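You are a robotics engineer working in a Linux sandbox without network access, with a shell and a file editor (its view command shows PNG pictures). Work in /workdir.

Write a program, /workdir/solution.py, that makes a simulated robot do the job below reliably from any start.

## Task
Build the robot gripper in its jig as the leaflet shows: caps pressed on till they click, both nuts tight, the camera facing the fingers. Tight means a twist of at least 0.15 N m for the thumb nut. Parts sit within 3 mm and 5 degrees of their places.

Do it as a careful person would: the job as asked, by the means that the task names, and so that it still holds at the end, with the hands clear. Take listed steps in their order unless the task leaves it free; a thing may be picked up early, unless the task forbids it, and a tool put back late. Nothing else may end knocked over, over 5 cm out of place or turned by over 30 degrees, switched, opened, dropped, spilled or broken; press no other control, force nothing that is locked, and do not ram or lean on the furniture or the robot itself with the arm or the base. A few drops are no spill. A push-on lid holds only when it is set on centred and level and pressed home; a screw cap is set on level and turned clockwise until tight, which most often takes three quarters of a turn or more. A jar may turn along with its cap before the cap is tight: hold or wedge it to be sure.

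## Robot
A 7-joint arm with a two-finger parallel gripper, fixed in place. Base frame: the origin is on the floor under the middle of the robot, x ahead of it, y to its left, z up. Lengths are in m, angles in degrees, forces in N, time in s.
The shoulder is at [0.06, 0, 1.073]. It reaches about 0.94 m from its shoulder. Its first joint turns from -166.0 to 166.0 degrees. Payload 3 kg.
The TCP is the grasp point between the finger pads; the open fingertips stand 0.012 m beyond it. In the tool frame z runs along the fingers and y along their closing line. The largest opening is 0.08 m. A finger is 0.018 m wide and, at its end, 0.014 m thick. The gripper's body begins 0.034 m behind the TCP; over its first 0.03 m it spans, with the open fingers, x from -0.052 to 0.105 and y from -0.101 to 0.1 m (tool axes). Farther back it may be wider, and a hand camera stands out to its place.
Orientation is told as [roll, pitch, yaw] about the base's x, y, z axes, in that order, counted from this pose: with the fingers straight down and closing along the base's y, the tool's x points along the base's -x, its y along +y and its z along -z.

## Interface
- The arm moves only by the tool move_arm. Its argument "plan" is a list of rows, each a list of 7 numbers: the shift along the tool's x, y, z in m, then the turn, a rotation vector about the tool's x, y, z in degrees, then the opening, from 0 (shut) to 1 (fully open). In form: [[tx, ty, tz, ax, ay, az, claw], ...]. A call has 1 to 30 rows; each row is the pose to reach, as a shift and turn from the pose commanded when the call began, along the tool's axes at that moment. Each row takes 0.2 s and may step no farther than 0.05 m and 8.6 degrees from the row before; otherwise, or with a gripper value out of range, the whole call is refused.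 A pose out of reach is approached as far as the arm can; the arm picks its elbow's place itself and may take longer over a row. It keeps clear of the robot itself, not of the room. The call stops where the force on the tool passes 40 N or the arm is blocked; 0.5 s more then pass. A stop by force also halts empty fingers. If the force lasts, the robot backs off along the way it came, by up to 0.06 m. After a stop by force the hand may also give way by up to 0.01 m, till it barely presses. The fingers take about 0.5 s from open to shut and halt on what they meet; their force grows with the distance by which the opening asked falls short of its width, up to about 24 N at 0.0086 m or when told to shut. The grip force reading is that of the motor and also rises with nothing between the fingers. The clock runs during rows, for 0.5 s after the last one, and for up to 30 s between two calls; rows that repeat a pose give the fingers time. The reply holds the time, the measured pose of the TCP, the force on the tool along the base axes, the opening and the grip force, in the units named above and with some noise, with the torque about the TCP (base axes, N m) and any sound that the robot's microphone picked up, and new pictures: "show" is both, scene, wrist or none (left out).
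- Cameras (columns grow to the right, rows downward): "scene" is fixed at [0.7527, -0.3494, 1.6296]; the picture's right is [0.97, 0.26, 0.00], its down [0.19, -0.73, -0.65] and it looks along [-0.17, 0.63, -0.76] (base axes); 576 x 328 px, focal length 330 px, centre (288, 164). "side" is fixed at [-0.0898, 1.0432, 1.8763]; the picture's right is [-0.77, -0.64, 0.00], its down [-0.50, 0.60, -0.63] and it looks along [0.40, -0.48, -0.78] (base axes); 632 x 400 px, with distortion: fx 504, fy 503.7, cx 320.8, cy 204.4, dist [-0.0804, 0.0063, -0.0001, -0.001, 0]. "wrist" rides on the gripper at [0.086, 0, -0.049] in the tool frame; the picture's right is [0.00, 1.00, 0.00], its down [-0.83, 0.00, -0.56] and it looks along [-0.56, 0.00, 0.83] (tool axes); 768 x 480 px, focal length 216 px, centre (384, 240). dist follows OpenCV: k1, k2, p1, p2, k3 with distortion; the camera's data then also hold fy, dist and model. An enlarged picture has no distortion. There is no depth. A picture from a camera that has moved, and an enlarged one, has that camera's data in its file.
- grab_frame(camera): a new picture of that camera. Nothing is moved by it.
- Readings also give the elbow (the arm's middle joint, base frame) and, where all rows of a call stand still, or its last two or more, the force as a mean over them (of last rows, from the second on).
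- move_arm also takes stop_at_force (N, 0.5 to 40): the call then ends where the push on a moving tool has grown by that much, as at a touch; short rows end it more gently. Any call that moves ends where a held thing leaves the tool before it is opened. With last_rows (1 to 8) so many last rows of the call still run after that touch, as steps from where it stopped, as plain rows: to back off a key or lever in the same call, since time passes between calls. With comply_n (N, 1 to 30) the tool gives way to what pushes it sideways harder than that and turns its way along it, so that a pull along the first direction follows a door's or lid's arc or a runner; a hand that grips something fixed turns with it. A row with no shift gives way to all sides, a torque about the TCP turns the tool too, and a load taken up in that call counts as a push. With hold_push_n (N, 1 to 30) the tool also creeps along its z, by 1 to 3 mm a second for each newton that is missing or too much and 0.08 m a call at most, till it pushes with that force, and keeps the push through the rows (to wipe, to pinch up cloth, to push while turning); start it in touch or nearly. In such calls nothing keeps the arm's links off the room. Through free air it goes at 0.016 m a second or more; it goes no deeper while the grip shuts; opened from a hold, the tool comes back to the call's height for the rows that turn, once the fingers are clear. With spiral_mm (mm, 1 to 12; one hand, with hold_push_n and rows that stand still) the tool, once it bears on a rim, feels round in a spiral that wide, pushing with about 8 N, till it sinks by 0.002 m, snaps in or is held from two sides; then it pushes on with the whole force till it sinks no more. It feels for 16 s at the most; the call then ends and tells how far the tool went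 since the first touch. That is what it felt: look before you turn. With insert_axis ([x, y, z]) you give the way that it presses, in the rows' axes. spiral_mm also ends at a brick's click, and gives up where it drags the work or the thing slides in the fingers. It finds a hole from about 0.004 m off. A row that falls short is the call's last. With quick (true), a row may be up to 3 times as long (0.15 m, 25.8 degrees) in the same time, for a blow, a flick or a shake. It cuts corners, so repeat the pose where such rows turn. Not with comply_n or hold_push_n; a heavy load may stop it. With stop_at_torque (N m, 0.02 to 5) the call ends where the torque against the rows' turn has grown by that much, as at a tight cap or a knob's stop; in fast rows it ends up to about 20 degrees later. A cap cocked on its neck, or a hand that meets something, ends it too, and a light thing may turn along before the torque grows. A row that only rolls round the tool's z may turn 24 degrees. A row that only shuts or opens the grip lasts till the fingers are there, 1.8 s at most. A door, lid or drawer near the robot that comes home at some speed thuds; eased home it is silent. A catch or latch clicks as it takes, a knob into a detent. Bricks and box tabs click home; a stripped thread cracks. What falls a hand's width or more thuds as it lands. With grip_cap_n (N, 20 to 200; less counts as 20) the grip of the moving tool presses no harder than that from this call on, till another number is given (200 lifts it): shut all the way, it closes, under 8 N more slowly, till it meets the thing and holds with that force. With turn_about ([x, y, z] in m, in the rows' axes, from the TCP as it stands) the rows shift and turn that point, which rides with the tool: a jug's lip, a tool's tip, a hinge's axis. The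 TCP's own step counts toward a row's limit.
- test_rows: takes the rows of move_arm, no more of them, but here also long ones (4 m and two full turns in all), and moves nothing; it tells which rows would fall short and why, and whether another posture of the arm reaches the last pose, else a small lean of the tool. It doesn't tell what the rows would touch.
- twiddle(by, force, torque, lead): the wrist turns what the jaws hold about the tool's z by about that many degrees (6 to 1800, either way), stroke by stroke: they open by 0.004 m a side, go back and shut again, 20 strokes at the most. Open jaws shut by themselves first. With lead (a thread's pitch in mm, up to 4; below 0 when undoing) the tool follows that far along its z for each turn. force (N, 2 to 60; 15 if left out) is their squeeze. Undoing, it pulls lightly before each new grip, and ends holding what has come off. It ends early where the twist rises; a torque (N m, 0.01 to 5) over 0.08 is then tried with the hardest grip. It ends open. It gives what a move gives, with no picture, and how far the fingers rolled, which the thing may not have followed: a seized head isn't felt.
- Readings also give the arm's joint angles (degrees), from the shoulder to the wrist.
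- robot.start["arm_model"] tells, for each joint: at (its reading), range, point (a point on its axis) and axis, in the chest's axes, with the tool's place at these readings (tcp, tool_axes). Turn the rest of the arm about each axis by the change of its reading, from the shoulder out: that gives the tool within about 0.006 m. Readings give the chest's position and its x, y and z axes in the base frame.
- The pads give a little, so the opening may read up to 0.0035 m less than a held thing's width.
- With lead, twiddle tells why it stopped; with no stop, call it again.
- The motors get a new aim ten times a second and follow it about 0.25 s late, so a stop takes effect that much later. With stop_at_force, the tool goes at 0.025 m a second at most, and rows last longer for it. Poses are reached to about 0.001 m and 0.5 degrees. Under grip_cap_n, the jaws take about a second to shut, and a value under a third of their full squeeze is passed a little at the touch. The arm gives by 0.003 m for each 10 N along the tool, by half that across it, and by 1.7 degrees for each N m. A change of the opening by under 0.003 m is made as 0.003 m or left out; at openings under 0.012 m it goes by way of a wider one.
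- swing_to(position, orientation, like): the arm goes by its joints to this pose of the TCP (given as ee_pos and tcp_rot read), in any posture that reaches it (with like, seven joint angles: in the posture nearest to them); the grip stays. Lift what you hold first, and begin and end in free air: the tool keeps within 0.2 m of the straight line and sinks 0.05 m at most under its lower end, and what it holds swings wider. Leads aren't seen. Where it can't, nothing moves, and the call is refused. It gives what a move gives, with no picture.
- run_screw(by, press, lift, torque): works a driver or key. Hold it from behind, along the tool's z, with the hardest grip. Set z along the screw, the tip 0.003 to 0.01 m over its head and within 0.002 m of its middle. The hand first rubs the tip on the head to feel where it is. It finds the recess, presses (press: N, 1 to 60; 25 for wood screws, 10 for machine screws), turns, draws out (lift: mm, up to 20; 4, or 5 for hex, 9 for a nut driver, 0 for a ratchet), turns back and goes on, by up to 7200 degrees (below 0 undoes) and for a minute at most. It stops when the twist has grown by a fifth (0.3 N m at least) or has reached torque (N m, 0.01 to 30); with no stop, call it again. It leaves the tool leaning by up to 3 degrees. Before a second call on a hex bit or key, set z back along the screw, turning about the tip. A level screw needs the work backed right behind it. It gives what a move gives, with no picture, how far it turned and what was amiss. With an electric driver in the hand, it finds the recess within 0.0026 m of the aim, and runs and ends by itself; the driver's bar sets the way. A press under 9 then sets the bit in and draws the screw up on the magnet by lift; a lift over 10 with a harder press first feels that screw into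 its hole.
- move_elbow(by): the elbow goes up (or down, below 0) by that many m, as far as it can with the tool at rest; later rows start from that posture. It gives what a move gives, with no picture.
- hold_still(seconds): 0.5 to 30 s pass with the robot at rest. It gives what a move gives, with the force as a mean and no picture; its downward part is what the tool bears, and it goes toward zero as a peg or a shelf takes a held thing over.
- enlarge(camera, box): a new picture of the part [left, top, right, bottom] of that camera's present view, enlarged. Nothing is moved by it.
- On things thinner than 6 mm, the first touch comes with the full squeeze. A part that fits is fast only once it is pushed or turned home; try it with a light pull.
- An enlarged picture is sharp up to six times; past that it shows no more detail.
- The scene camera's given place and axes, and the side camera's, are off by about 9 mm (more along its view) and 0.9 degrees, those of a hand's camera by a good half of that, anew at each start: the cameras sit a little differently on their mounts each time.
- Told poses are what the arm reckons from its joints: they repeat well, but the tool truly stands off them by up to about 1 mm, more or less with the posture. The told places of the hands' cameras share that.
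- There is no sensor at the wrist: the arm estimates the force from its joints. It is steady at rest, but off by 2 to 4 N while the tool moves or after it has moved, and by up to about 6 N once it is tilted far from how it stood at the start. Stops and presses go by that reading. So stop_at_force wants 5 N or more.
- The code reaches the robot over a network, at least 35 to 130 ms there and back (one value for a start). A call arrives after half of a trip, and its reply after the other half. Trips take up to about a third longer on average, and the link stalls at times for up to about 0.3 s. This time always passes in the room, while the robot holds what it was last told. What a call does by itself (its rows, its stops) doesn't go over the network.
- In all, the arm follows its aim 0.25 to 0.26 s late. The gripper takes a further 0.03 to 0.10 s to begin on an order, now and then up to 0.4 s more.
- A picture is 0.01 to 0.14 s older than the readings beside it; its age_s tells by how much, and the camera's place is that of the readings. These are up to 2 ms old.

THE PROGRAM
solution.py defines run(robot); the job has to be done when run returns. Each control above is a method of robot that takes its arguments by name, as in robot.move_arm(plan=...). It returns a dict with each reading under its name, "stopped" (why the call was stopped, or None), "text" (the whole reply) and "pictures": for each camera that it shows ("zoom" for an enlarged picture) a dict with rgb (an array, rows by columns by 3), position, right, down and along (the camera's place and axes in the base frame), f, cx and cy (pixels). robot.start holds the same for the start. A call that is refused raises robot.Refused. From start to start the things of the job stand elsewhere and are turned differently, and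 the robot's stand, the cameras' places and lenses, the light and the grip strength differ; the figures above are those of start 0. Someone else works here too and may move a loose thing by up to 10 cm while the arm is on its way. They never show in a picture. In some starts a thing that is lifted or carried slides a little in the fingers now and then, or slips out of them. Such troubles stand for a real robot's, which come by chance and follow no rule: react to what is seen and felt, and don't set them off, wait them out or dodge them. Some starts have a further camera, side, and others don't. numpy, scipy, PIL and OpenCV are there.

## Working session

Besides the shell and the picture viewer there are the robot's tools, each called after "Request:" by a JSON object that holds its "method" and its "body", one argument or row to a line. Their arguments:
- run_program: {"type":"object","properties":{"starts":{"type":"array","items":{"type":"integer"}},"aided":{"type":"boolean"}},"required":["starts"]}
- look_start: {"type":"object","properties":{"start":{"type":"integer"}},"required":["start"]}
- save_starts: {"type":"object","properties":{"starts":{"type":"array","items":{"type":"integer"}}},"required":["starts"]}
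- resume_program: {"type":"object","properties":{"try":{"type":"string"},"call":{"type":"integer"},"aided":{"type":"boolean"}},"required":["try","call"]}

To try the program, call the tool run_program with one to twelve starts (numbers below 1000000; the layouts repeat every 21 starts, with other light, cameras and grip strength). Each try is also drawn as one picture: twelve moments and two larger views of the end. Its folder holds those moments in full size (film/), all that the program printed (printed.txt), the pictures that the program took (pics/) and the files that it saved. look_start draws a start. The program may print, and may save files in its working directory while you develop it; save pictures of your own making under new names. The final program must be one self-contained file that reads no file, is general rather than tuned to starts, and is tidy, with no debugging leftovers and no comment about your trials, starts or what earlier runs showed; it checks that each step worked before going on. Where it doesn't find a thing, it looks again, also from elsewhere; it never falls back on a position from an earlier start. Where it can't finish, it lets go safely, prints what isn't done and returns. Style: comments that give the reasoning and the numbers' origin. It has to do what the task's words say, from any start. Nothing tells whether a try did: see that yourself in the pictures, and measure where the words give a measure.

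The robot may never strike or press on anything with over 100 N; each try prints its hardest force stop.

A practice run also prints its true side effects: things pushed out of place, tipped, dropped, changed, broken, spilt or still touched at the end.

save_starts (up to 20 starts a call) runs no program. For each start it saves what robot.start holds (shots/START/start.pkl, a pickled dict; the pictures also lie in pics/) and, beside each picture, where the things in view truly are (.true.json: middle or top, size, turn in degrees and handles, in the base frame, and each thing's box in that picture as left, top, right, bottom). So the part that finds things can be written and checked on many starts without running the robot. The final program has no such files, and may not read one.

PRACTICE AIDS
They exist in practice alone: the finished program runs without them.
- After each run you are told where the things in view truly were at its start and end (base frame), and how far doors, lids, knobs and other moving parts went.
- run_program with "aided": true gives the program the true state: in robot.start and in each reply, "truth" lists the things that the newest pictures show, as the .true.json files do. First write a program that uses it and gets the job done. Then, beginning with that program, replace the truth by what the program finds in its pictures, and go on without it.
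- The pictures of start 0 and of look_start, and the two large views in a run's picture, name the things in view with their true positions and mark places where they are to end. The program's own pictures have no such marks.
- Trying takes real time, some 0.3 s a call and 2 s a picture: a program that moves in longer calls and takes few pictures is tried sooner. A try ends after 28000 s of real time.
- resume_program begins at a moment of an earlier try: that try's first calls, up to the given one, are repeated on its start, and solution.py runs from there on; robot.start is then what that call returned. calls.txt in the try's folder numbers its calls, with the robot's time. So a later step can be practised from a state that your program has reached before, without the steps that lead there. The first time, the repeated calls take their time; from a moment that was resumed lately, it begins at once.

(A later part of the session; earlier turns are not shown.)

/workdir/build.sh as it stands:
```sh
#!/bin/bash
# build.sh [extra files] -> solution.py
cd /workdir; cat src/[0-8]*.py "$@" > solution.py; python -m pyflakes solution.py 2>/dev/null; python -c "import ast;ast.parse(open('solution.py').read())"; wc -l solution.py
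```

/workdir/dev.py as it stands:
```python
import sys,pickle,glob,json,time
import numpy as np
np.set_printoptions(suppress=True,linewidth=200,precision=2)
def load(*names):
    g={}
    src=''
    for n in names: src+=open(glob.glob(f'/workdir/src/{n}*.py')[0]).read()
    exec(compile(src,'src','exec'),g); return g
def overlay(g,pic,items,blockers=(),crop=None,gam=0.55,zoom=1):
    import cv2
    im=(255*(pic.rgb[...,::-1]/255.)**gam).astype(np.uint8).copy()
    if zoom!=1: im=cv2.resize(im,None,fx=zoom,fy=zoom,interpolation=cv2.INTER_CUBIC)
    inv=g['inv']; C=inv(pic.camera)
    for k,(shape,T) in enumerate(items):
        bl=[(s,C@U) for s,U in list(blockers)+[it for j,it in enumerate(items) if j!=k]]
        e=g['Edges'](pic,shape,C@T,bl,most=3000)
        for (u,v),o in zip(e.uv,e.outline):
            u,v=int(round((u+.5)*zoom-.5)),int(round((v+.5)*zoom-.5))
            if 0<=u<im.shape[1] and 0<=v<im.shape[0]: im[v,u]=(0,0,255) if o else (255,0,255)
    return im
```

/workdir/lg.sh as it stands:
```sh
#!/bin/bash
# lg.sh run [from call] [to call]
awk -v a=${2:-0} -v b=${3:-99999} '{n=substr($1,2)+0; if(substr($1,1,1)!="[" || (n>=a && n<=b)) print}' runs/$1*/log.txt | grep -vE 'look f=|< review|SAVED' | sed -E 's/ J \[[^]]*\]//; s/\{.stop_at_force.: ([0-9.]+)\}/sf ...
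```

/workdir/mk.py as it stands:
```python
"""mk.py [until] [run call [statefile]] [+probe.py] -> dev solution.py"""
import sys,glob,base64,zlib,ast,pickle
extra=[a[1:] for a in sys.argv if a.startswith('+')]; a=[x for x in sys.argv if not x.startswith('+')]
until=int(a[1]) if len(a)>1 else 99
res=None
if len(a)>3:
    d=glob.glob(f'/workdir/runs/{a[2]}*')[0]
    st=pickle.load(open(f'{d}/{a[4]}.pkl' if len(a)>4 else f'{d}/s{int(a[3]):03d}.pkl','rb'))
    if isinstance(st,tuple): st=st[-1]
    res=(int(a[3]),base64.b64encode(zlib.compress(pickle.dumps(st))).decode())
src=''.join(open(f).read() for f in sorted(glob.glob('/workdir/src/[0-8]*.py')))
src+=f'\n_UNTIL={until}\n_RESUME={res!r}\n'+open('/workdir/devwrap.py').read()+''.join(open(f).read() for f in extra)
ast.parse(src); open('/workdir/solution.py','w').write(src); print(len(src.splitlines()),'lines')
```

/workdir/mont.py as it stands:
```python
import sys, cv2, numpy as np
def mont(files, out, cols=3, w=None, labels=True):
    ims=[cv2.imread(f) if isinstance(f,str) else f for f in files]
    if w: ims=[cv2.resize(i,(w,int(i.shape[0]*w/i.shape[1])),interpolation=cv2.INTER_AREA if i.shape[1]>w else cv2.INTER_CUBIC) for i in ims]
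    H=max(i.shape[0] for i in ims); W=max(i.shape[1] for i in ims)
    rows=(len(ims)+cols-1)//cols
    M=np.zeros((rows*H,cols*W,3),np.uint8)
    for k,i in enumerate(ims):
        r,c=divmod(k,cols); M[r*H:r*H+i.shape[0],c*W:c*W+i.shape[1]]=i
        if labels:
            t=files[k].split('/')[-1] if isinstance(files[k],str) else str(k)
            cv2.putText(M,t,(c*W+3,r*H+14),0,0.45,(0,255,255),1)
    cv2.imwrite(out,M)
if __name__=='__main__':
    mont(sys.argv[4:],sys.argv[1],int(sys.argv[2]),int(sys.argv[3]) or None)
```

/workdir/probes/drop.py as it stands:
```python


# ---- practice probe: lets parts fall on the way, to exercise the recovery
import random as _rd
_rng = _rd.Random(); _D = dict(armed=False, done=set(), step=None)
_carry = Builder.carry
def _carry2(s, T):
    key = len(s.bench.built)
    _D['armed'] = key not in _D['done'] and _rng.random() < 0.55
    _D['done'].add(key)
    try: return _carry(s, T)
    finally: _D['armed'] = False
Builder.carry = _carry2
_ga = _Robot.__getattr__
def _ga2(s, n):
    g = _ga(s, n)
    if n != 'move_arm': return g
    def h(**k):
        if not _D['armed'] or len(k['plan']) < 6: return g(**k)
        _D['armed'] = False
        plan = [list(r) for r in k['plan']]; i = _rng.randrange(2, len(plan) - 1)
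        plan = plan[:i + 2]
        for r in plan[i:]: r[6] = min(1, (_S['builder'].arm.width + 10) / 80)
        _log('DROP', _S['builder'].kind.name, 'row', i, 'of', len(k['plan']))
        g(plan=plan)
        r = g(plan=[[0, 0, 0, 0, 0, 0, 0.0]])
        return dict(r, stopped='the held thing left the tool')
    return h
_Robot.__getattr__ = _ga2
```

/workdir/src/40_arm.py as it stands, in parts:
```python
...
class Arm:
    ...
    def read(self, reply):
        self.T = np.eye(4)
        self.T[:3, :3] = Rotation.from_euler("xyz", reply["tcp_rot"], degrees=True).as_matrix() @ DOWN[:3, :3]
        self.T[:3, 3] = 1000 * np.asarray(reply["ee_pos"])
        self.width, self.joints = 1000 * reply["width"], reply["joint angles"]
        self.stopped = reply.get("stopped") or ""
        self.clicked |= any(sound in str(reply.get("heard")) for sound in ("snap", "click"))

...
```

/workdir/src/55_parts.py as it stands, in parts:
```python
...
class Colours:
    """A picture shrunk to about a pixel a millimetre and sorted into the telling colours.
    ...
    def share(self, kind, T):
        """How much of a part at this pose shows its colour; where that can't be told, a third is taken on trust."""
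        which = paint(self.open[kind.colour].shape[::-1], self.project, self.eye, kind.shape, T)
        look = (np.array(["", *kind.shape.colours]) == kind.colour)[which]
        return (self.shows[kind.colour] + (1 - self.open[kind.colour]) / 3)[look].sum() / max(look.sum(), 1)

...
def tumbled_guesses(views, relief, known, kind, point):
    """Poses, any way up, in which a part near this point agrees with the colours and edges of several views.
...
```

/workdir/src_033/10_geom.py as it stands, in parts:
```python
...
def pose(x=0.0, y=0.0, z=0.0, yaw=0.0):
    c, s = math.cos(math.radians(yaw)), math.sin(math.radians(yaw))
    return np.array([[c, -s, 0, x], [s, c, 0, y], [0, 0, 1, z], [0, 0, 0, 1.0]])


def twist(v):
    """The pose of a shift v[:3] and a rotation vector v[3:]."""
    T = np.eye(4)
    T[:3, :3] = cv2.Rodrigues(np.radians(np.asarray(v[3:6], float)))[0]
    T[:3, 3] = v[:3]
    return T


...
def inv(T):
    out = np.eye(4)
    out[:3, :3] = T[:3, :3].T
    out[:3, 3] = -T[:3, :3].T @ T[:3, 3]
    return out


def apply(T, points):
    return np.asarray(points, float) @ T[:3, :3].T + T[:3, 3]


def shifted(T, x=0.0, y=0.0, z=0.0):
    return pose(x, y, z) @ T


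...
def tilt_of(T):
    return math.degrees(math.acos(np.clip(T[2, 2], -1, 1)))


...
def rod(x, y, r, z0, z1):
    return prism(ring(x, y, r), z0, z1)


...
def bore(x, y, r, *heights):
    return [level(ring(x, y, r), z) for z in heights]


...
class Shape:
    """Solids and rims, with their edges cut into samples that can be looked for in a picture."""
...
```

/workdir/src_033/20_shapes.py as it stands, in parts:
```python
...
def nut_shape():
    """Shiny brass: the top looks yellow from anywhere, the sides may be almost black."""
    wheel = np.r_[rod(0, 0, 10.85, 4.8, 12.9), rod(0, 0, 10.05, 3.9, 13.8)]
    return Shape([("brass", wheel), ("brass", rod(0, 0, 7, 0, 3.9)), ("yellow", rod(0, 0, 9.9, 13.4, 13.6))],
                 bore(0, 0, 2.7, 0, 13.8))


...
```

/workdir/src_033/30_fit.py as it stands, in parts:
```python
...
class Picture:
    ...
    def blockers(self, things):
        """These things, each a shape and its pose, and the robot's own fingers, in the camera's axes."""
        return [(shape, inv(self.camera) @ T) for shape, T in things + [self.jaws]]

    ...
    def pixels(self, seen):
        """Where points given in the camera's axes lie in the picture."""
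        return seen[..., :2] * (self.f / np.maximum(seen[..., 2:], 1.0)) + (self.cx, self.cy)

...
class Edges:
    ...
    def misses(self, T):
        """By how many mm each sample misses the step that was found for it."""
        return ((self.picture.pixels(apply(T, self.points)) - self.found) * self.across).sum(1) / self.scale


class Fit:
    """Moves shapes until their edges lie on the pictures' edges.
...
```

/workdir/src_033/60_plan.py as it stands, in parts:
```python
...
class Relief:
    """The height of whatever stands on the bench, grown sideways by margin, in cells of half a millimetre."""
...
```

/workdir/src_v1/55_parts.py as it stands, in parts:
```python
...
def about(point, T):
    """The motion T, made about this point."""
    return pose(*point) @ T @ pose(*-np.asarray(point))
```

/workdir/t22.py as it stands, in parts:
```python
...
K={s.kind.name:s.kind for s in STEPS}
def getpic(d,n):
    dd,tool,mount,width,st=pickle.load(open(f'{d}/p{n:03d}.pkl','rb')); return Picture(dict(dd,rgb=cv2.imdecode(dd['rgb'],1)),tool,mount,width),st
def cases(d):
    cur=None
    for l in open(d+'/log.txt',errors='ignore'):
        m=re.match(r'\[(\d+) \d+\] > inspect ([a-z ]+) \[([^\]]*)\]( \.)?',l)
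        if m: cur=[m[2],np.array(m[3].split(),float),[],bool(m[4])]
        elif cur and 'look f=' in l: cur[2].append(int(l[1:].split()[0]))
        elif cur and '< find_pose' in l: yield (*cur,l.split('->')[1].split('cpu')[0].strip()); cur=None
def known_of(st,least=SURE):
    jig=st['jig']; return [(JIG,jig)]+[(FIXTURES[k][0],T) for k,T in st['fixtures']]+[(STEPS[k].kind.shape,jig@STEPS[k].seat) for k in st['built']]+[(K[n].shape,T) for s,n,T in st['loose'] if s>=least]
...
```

```bash
cd /workdir && grep -n "def share" -A14 src/55_parts.py; cat > t43.py <<'E'
from t22 import *
d='runs/036_start51'
name,pt,ns,_,old=[c for c in cases(d) if c[2][-1]==515][0]
ps=[getpic(d,n) for n in ns]; st=ps[-1][1]; ps=[p for p,_ in ps]; jig=st['jig']; kn=known_of(st); kind=K[name]; rel=Relief(jig,kn)
views=[Colours(p,jig,kn) for p in ps]
for T in tumbled_guesses(views,rel,[],kind,apply(jig,pt))[:8]+[jig@pose(190.9,-13.8,13.8)@twist([0,0,0,180,0,0])]:
    U=inv(jig)@T; m=apply(T,kind.middle)
    f=Fit([(p,kind.shape,lambda x,k=k,v=inv(p.camera):v@shifted(about(m,twist(x)),*x[6+3*k:9+3*k])@T,p.blockers([])) for k,p in enumerate(ps)],[3,3,3,10,10,10]+[.4]*9,(3,2,1.2,.7,.45))
    print(U[:3,3],'%.0f'%tilt_of(U),[round(v.share(kind,T),2) for v in views],'%.2f %d'%(f.support,f.merit),f.x[:6])
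E
python t43.py
```

```text
100:    def share(self, kind, T):
101-        """How much of a part at this pose shows its colour; where that can't be told, a third is taken on trust."""
102-        which = paint(self.open[kind.colour].shape[::-1], self.project, self.eye, kind.shape, T)
103-        look = (np.array(["", *kind.shape.colours]) == kind.colour)[which]
104-        return (self.shows[kind.colour] + (1 - self.open[kind.colour]) / 3)[look].sum() / max(look.sum(), 1)
105-
106-    def match(self, kind, T, blob_size):
107-        """Slides the look of a part at pose T over a blob: how well it agrees at best (0 to 1), and at which pose."""
108-        uv = self.project(apply(T, kind.shape.corners))
109-        margin = round(6 * self.scale)
110-        corner = np.floor(uv.min(0)).astype(int) - margin
111-        size = np.ceil(uv.max(0)).astype(int) + margin - corner
112-        which = paint(size, lambda points: self.project(points) - corner, self.eye, kind.shape, T)
113-        names = np.array(["clear", *kind.shape.colours])
114-        looks = {colour: (names == colour)[which] for colour in TELLING if colour in names}
[190.94 -13.91  14.16] 179 [np.float32(0.0), np.float32(0.0), np.float32(0.0)] 0.66 818 [-0.24 -0.01  0.06 -0.43  1.66 -2.24]
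[190.76 -13.79  -2.55] 2 [np.float64(0.96), np.float64(0.94), np.float64(0.95)] 0.76 621 [ 0.3  -0.47 -0.98  1.78  0.87  0.93]
[188.16 -16.46  -1.12] 19 [np.float64(0.92), np.float64(0.94), np.float64(0.92)] 0.76 627 [ -0.57   0.21  -1.62  -1.5  -19.11  -2.99]
[188.25 -12.53  -0.18] 18 [np.float64(0.89), np.float64(0.92), np.float64(0.87)] 0.76 627 [  0.61   1.45  -2.66 -17.91  -1.69  -0.14]
[192.75 -13.06  16.48] 157 [np.float32(0.0), np.float32(0.0), np.float32(0.0)] 0.65 800 [  2.66  -1.88  -3.27 -11.71 -19.31  -0.13]
[193.65 -12.53  -1.27] 22 [np.float64(0.95), np.float64(0.9), np.float64(0.95)] 0.61 243 [ 0.24 -0.44 -1.2   2.88  6.54 -2.49]
[191.35  -9.31  -1.82] 27 [np.float64(0.94), np.float64(0.96), np.float64(0.97)] 0.69 385 [  0.51   1.    -0.2  -14.09  14.42  -2.38]
[193.4  -15.78   0.62] 22 [np.float64(0.88), np.float64(0.84), np.float64(0.89)] 0.58 207 [-0.9   0.25 -2.79  2.33 -4.59  2.72]
[190.9 -13.8  13.8] 180 [np.float32(0.0), np.float32(0.0), np.float32(0.0)] 0.66 813 [0.   0.02 0.43 0.16 0.38 2.37]
```

```bash
cd /workdir && cat >> t43.py <<'E'
T=about(m,twist(f.x))@T
ims=[]
for (e,place),p in zip(f.seen,ps):
    im=cv2.resize((255*(p.rgb[...,::-1]/255.)**.6).astype(np.uint8),None,fx=3,fy=3,interpolation=cv2.INTER_CUBIC); Tc=place(f.x); uv=p.pixels(apply(Tc,e.points)); ok=(e.weight>0)&(np.abs(e.misses(Tc))<.3)
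    for (u,v),o,ol in zip(np.rint((uv+.5)*3).astype(int),ok,e.outline): cv2.circle(im,(u,v),2 if ol else 1,(0,255,0) if o else (0,0,255),-1)
    c=np.rint(uv.mean(0)*3).astype(int); ims.append(im[c[1]-210:c[1]+210,c[0]-210:c[0]+210])
cv2.imwrite('v/a.png',np.hstack(ims))
E
python t43.py >/dev/null
```

```text
(no output)
```

View /workdir/v/a.png

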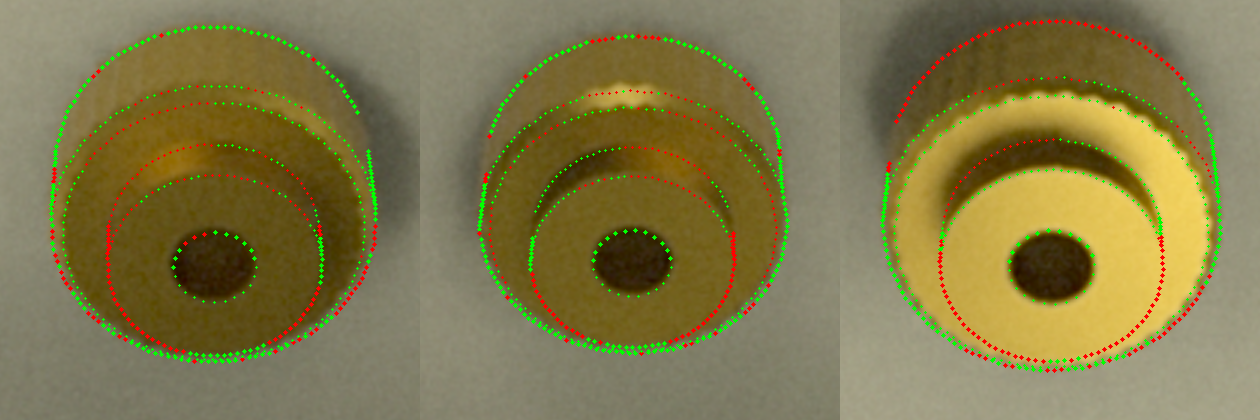

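```bash
cd /workdir && sed -n '/^class Shape/,/def hides/p' src/10_geom.py; cat t21.py | head -40
```

```text
class Shape:
    """Solids and rims, with their edges cut into samples that can be looked for in a picture."""

    def __init__(self, solids, rims=()):
        self.colours = [colour for colour, _ in solids]
        self.solids = [np.asarray(points, float) for _, points in solids]
        self.corners = np.concatenate(self.solids + list(rims))
        self.centres = np.array([(s.min(0) + s.max(0)) / 2 for s in self.solids])
        self.radii = np.array([np.linalg.norm(s - c, axis=1).max() for s, c in zip(self.solids, self.centres)])
        self.planes, edges, first = [], [], 0
        for k, points in enumerate(self.solids):
            hull = ConvexHull(points)
            self.planes.append(np.unique(hull.equations.round(5), axis=0))
            normals = hull.equations[:, :3]
            for i, neighbours in enumerate(hull.neighbors):
                for corner, j in enumerate(neighbours):
                    if j > i and normals[i] @ normals[j] < 0.9999:
                        a, b = np.delete(hull.simplices[i], corner) + first
                        edges.append((a, b, k, normals[i], normals[j]))
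            first += len(points)
        for rim in rims:
            for i, p in enumerate(rim):
                j = (i + 1) % len(rim)
                inward = np.cross([0, 0, 1], rim[j] - p)
                face = np.array([0, 0, 1.0 if p[2] > 0 else -1.0])
                edges.append((first + i, first + j, -1, face, inward / np.linalg.norm(inward)))
            first += len(rim)
        self._sample(*(np.array(column) for column in zip(*edges)))

    def _sample(self, a, b, owner, n1, n2):
        length = np.linalg.norm(self.corners[b] - self.corners[a], axis=1)
        step = np.clip(np.ptp(self.corners, axis=0).max() / 90, 0.5, 1.5)
        count = np.maximum(1, np.round(length / step)).astype(int)
        e = np.repeat(np.arange(len(a)), count)
        t = (np.concatenate([np.arange(n) for n in count]) + 0.5) / count[e]
        a, b, owner, n1, n2 = a[e], b[e], owner[e], n1[e], n2[e]
        along = self.corners[b] - self.corners[a]
        points = self.corners[a] + along * t[:, None]
        # Where two solids join flush, or one is sunk in the other, there is no edge to be seen.
        cos = (n1 * n2).sum(1, keepdims=True)
        sin = np.sqrt(np.maximum(1 - cos ** 2, 1e-6))
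        covered1 = self.contains(points + 0.1 * n1 - 0.1 * (n2 - cos * n1) / sin)
        covered2 = self.contains(points + 0.1 * n2 - 0.1 * (n1 - cos * n2) / sin)
        crease = (covered1 ^ covered2) & self.contains(points + 0.1 * (n1 + n2))
        keep = (owner < 0) | ~(covered1 | covered2) | crease
        self.ends, self.share, self.owner = np.c_[a, b][keep], t[keep], owner[keep]
        self.points, self.tangents = points[keep], (along / length[e, None])[keep]
        self.n1, self.n2, self.crease = n1[keep], n2[keep], crease[keep]
        self.sharp = cos[keep, 0] < 0.8      # flatter edges belong to a round face and show only in outline

    def contains(self, points, margin=0.0):
        inside = np.zeros(len(points), bool)
        for planes, centre, radius in zip(self.planes, self.centres, self.radii):
            near = np.flatnonzero(((points - centre) ** 2).sum(1) < (radius + margin) ** 2)
            inside[near] |= (points[near] @ planes[:, :3].T + planes[:, 3]).max(1) < margin
        return inside

    def hides(self, eye, points, margin):
"""plan-only: every kind in every resting attitude -> chain of regrasps until upright"""
from dev import *
import cv2
g=load('00','10','20','30','40','50','55','57','60','65','70'); globals().update({k:v for k,v in g.items() if not k.startswith('__')})
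st=pickle.load(open(sorted(glob.glob('runs/030_start9/s*.pkl'))[int(sys.argv[1])],'rb'))
K={s.kind.name:s.kind for s in STEPS}; jig=st['jig']
def stable(kind):
    C=kind.shape.corners; h=ConvexHull(C); cm=kind.body[kind.shape.contains(kind.body,0.01)]
    lat=np.mgrid[-90:90:1.5,-90:110:1.5,.7:60:1.5].reshape(3,-1).T; cm=lat[kind.shape.contains(lat)].mean(0)
    out=[]
    for s,e in zip(h.simplices,h.equations):
        p=cm-(cm@e[:3]+e[3])*e[:3]; A=C[s]; b=np.linalg.lstsq(np.r_[A.T,np.ones((1,3))],np.r_[p,1],rcond=None)[0]
        if b.min()>-1e-6 and all(e[:3]@o<0.97 and not(kind.period<360 and abs(e[2]-o[2])<.15) for o in out): out.append(e[:3])
    return out
rng=np.random.default_rng(1)
for name in sys.argv[2:] or K:
    kind=K[name]; step=next(s for s in STEPS if s.kind is kind); before=STEPS[:STEPS.index(step)]
    th=[(JIG,jig)]+[(FIXTURES[k][0],T) for k,T in st['fixtures']]+[(s.kind.shape,jig@s.seat) for s in before]
    suited=suited_grasps(Relief(jig,th),step)
    th+=[(K[n].shape,T) for s,n,T in st['loose'] if n!=name and not any(b.kind.name==n for b in before)]
    allth=th+[(s.kind.shape,jig@s.seat) for s in STEPS]; relief=Relief(jig,th)
    for n in stable(kind):
        R=np.eye(4); R[:3,:3]=Rotation.align_vectors([[0,0,-1]],[n])[0].as_matrix(); R=shifted(R,z=-apply(R,kind.shape.corners)[:,2].min())
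        for trial in range(1):
            while 1:
                T=jig@pose(rng.uniform(-350,350),rng.uniform(-120,150),0,rng.uniform(0,360))@R
                if Relief(jig,th,10).rise(T,kind.body)<.5: break
            out=[]; t0=time.process_time()
            for it in range(5):
                gr=best_grasp(relief,kind,T,suited) if tilt_of(T)<25 else None
                if gr: out.append('OK'); break
                gr=best_grasp(relief,kind,T,grasps(kind,tuple(T[2,:3].round(2))))
                if not gr: out.append('NOGRASP'+(' drag' if drag_plan(jig,th,kind,T) else '')); break
                pl=resting_place(jig,allth,kind,gr.tool,gr.hold.width,apply(T,kind.middle),suited)
                if not pl: out.append('lean %.0f NOPLACE'%tilt_of(gr.tool@DOWN)); break
                U=pl[0]; a=tilt_of(U); out.append('%s lean %.0f->%.0f d%.0f'%('h%d'%kind.holds.index(gr.hold) if gr.hold in kind.holds else 'pinch',tilt_of(gr.tool@DOWN),a,pl[2]))
                S,rest,_=next(x for x in stances(kind,gr.tool,suited) if abs(tilt_of(x[0])-a)<.01); T=U@inv(S)@rest
            print(name,'down',n.round(2),'tilt %.0f'%tilt_of(R),out,'%.0fs'%(time.process_time()-t0),flush=True)
```

```bash
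cd /workdir && python - <<'E'
def sub(f,a,b):
    s=open(f).read(); assert s.count(a)==1,(f,a,s.count(a)); open(f,'w').write(s.replace(a,b))
sub('src/20_shapes.py','''    return Shape([("brass", wheel), ("brass", rod(0, 0, 7, 0, 3.9)), ("yellow", rod(0, 0, 9.9, 13.4, 13.6))],
                 bore(0, 0, 2.7, 0, 13.8))
''','''    nut = Shape([("brass", wheel), ("brass", rod(0, 0, 7, 0, 3.9)), ("yellow", rod(0, 0, 9.9, 13.4, 13.6))],
                bore(0, 0, 2.7, 0, 13.8))
    nut.crease |= nut.owner == 1             # against the wheel, the collar's outline hardly shows
    return nut
''')
sub('src/55_parts.py','''        look = (np.array(["", *kind.shape.colours]) == kind.colour)[which]
''','''        look = np.isin(["", *kind.shape.colours], (kind.colour, "brass"))[which]
''')
E
python t22.py '036_start51:515,535,544,564,580,625' | cut -c1-150; python t21.py 17 nut cap; grep -al "inspect nut" runs/03*/log.txt
```

```text
036_start51 515 nut  old (0.56, [190.9 -13.8 -3.5 32.3 0.3]) new 0.84 [191.  -13.7  14.2  18.3 179.7] 4s
036_start51 535 nut  old (0.56, [190.8 -13.8 -3.6 77.1 0.3]) new 0.86 [190.9 -13.7  14.2 -87.7 179.6] 4s
036_start51 544 nut  old (0.55, [190.7 -13.9 -3.6 48. 0.4]) new 0.85 [190.8 -13.9  14.2 152.2 179.5] 4s
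036_start51 564 nut  old (0.54, [190.8 -14. -4.2 44.9 0.6]) new 0.94 [191.  -14.1  13.6 -14.4 179.5] 4s
036_start51 580 nut  old (0.81, [284.2 139.3 -0.3 46.9 0.3]) new 0.00 [0. 0. 0. 0. 0.] 0s
036_start51 625 nut  old (0.54, [190.8 -14. -4.1 42. 0.5]) new 0.93 [ 191.   -14.    13.6 -173.5  179.7] 4s
runs/030_start14/log.txt
runs/031_start30/log.txt
runs/031_start35/log.txt
runs/031_start38/log.txt
runs/034_start23/log.txt
runs/036_start42/log.txt
runs/036_start44/log.txt
runs/036_start45/log.txt
runs/036_start46/log.txt
runs/036_start49/log.txt
runs/036_start51/log.txtTraceback (most recent call last):
  File "/workdir/t21.py", line 5, in <module>
    st=pickle.load(open(sorted(glob.glob('runs/030_start9/s*.pkl'))[int(sys.argv[1])],'rb'))
                        ~~~~~~~~~~~~~~~~~~~~~~~~~~~~~~~~~~~~~~~~~~~^^^^^^^^^^^^^^^^^^
IndexError: list index out of range
```

```bash
cd /workdir && python t21.py 0 nut cap; for r in 034_start23 036_start42 036_start44 036_start45 036_start46 036_start49; do c=$(grep -a "find_pose nut" runs/$r/log.txt | sed -E 's/^\[([0-9]+).*/\1/' | head -3| paste -sd,); python t22.py $r:$c | cut -c1-150; done
```

```text
nut down [ 0.92 -0.38  0.  ] tilt 90 ['h0 lean 45->0 d6', 'OK'] 4s
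nut down [-0.1  -0.78 -0.62] tilt 52 ['h0 lean 44->0 d4', 'OK'] 4s
nut down [ 0. -0.  1.] tilt 180 ['h0 lean 135->90 d4', 'h0 lean 45->0 d6', 'OK'] 8s
nut down [ 0.  0. -1.] tilt 0 ['OK'] 0s
cap down [ 0.99 -0.13  0.  ] tilt 90 ['h0 lean 45->9 d6', 'OK'] 10s
cap down [ 0.  0. -1.] tilt 0 ['OK'] 0s
cap down [ 0. -0.  1.] tilt 180 ['h0 lean 135->90 d7', 'h0 lean 45->9 d6', 'OK'] 13s
034_start23 428 nut  old (0.97, [257.6 -60.5 0.6 19.9 0.3]) new 0.97 [ 257.6  -60.5    0.6 -130.     0.3] 4s
034_start23 446 nut  old (0.91, [-130. -20. 0.2 -56.6 0.4]) new 0.90 [-129.9  -20.     0.2   92.9    0.5] 4s
036_start42 548 nut  old (0.96, [ 461.2 1.6 0.8 -153.9 0.3]) new 0.96 [ 461.2    1.6    0.8 -109.2    0.3] 4s
036_start44 513 nut  old (0.99, [237. 180.1 0.6 -98.1 0.1]) new 1.00 [237.  180.1   0.6 129.1   0.1] 4s
036_start45 569 nut  old (0.81, [150.8 -49.5 0.5 98.1 0.4]) new 0.81 [150.8 -49.4   0.5  68.6   0.5] 4s
036_start45 609 nut  old (0.82, [ 21. -151.5 0.3 -95.8 0.7]) new 0.81 [  21.  -151.5    0.3   85.2    0.7] 4s
036_start46 538 nut  old (0.99, [257.9 78.3 -0.2 45.7 0.2]) new 0.99 [257.9  78.3  -0.2  45.7   0.2] 4s
036_start49 533 nut  old (0.94, [116.8 -0. 0.5 -4.5 0.2]) new 0.94 [ 116.8    0.     0.5 -144.3    0.1] 4s
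036_start49 550 nut  old (0.97, [112.1 -10.9 11.5 -24.6 89.8]) new 0.96 [112.1 -10.9  11.4 -24.8  89.8] 4s
036_start49 572 nut  old (0.82, [ 108.2 -10.9 11.6 -174.9 89.9]) new 0.92 [108.2 -11.   11.6   5.3  89.9] 4s
```

```bash
cd /workdir && W=170 ./lg.sh 036_start50 | grep -aE '\] [<>] |DROP|out of reach|heard' | grep -avE 'measure|< refit|next_part|confirm|look_at_held|close_on|lower' | head -50 | tail -32
```

```text
[58 149] < pick frame 0.67 [-181.2 -6.2 0. -135.5 0. ] -> True
[58 149] > insert frame
[67 175] < insert frame -> True
[68 176] < check frame -> True
[68 176] < do frame -> None
[68 176] > do servo
[68 177] > pick servo 0.84 [-302.5 -144.1 0. -29.1 0. ]
[74 188] < pick servo 0.84 [-302.5 -144.1 0. -29.1 0. ] -> True
[74 188] > insert servo
[74 188] DROP servo row 15 of 22
[76 194] < insert LOST
[76 194] > recover
[77 197] > search servo [-104.8 -140.3 46.2]
[79 201] > inspect servo [-121.7 -146.4 8. ]
[85 220] < find_pose servo -> (0.91, [-118.8 -149.9 -0.1 -21.4 0.2])
[85 220] < inspect servo [-121.7 -146.4 8. ] -> servo 1.00 [-118.8 -149.9 -0.1 -21.4 0.2]
[85 220] < search servo [-104.8 -140.3 46.2] -> servo 1.00 [-118.8 -149.9 -0.1 -21.4 0.2]
[85 220] < recover -> None
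[85 220] > pick servo 1.00 [-118.8 -149.9 -0.1 -21.4 0.2]
[92 237] < pick servo 1.00 [-118.8 -149.9 -0.1 -21.4 0.2] -> True
[92 237] > insert servo
[102 264] < insert servo -> True
[103 266] < check servo -> True
[103 266] < do servo -> None
[103 266] > do pinion
[103 266] > pick pinion 0.85 [ -31.7 -134.4 0. 133.8 0. ]
[110 277] < pick pinion 0.85 [ -31.7 -134.4 0. 133.8 0. ] -> True
[110 277] > insert pinion
[110 277] DROP pinion row 12 of 19
[112 282] mv 1 t237 [ 545.4 -108.8 854.8] [ -0.2 -0.1 -27.9] F [0.1 1.3 1. ] w0.0 g27 {'heard': 'thud'}
[112 282] < insert LOST
[112 282] > recover
```

```bash
cd /workdir && df -h . | tail -1; awk 'length>120' src/*.py; ./build.sh; cp -r src src_038; python mk.py +probes/drop.py
```

```text
/dev/vda        252G  8.3G   73G  11% /
2147 solution.py
2307 lines
```

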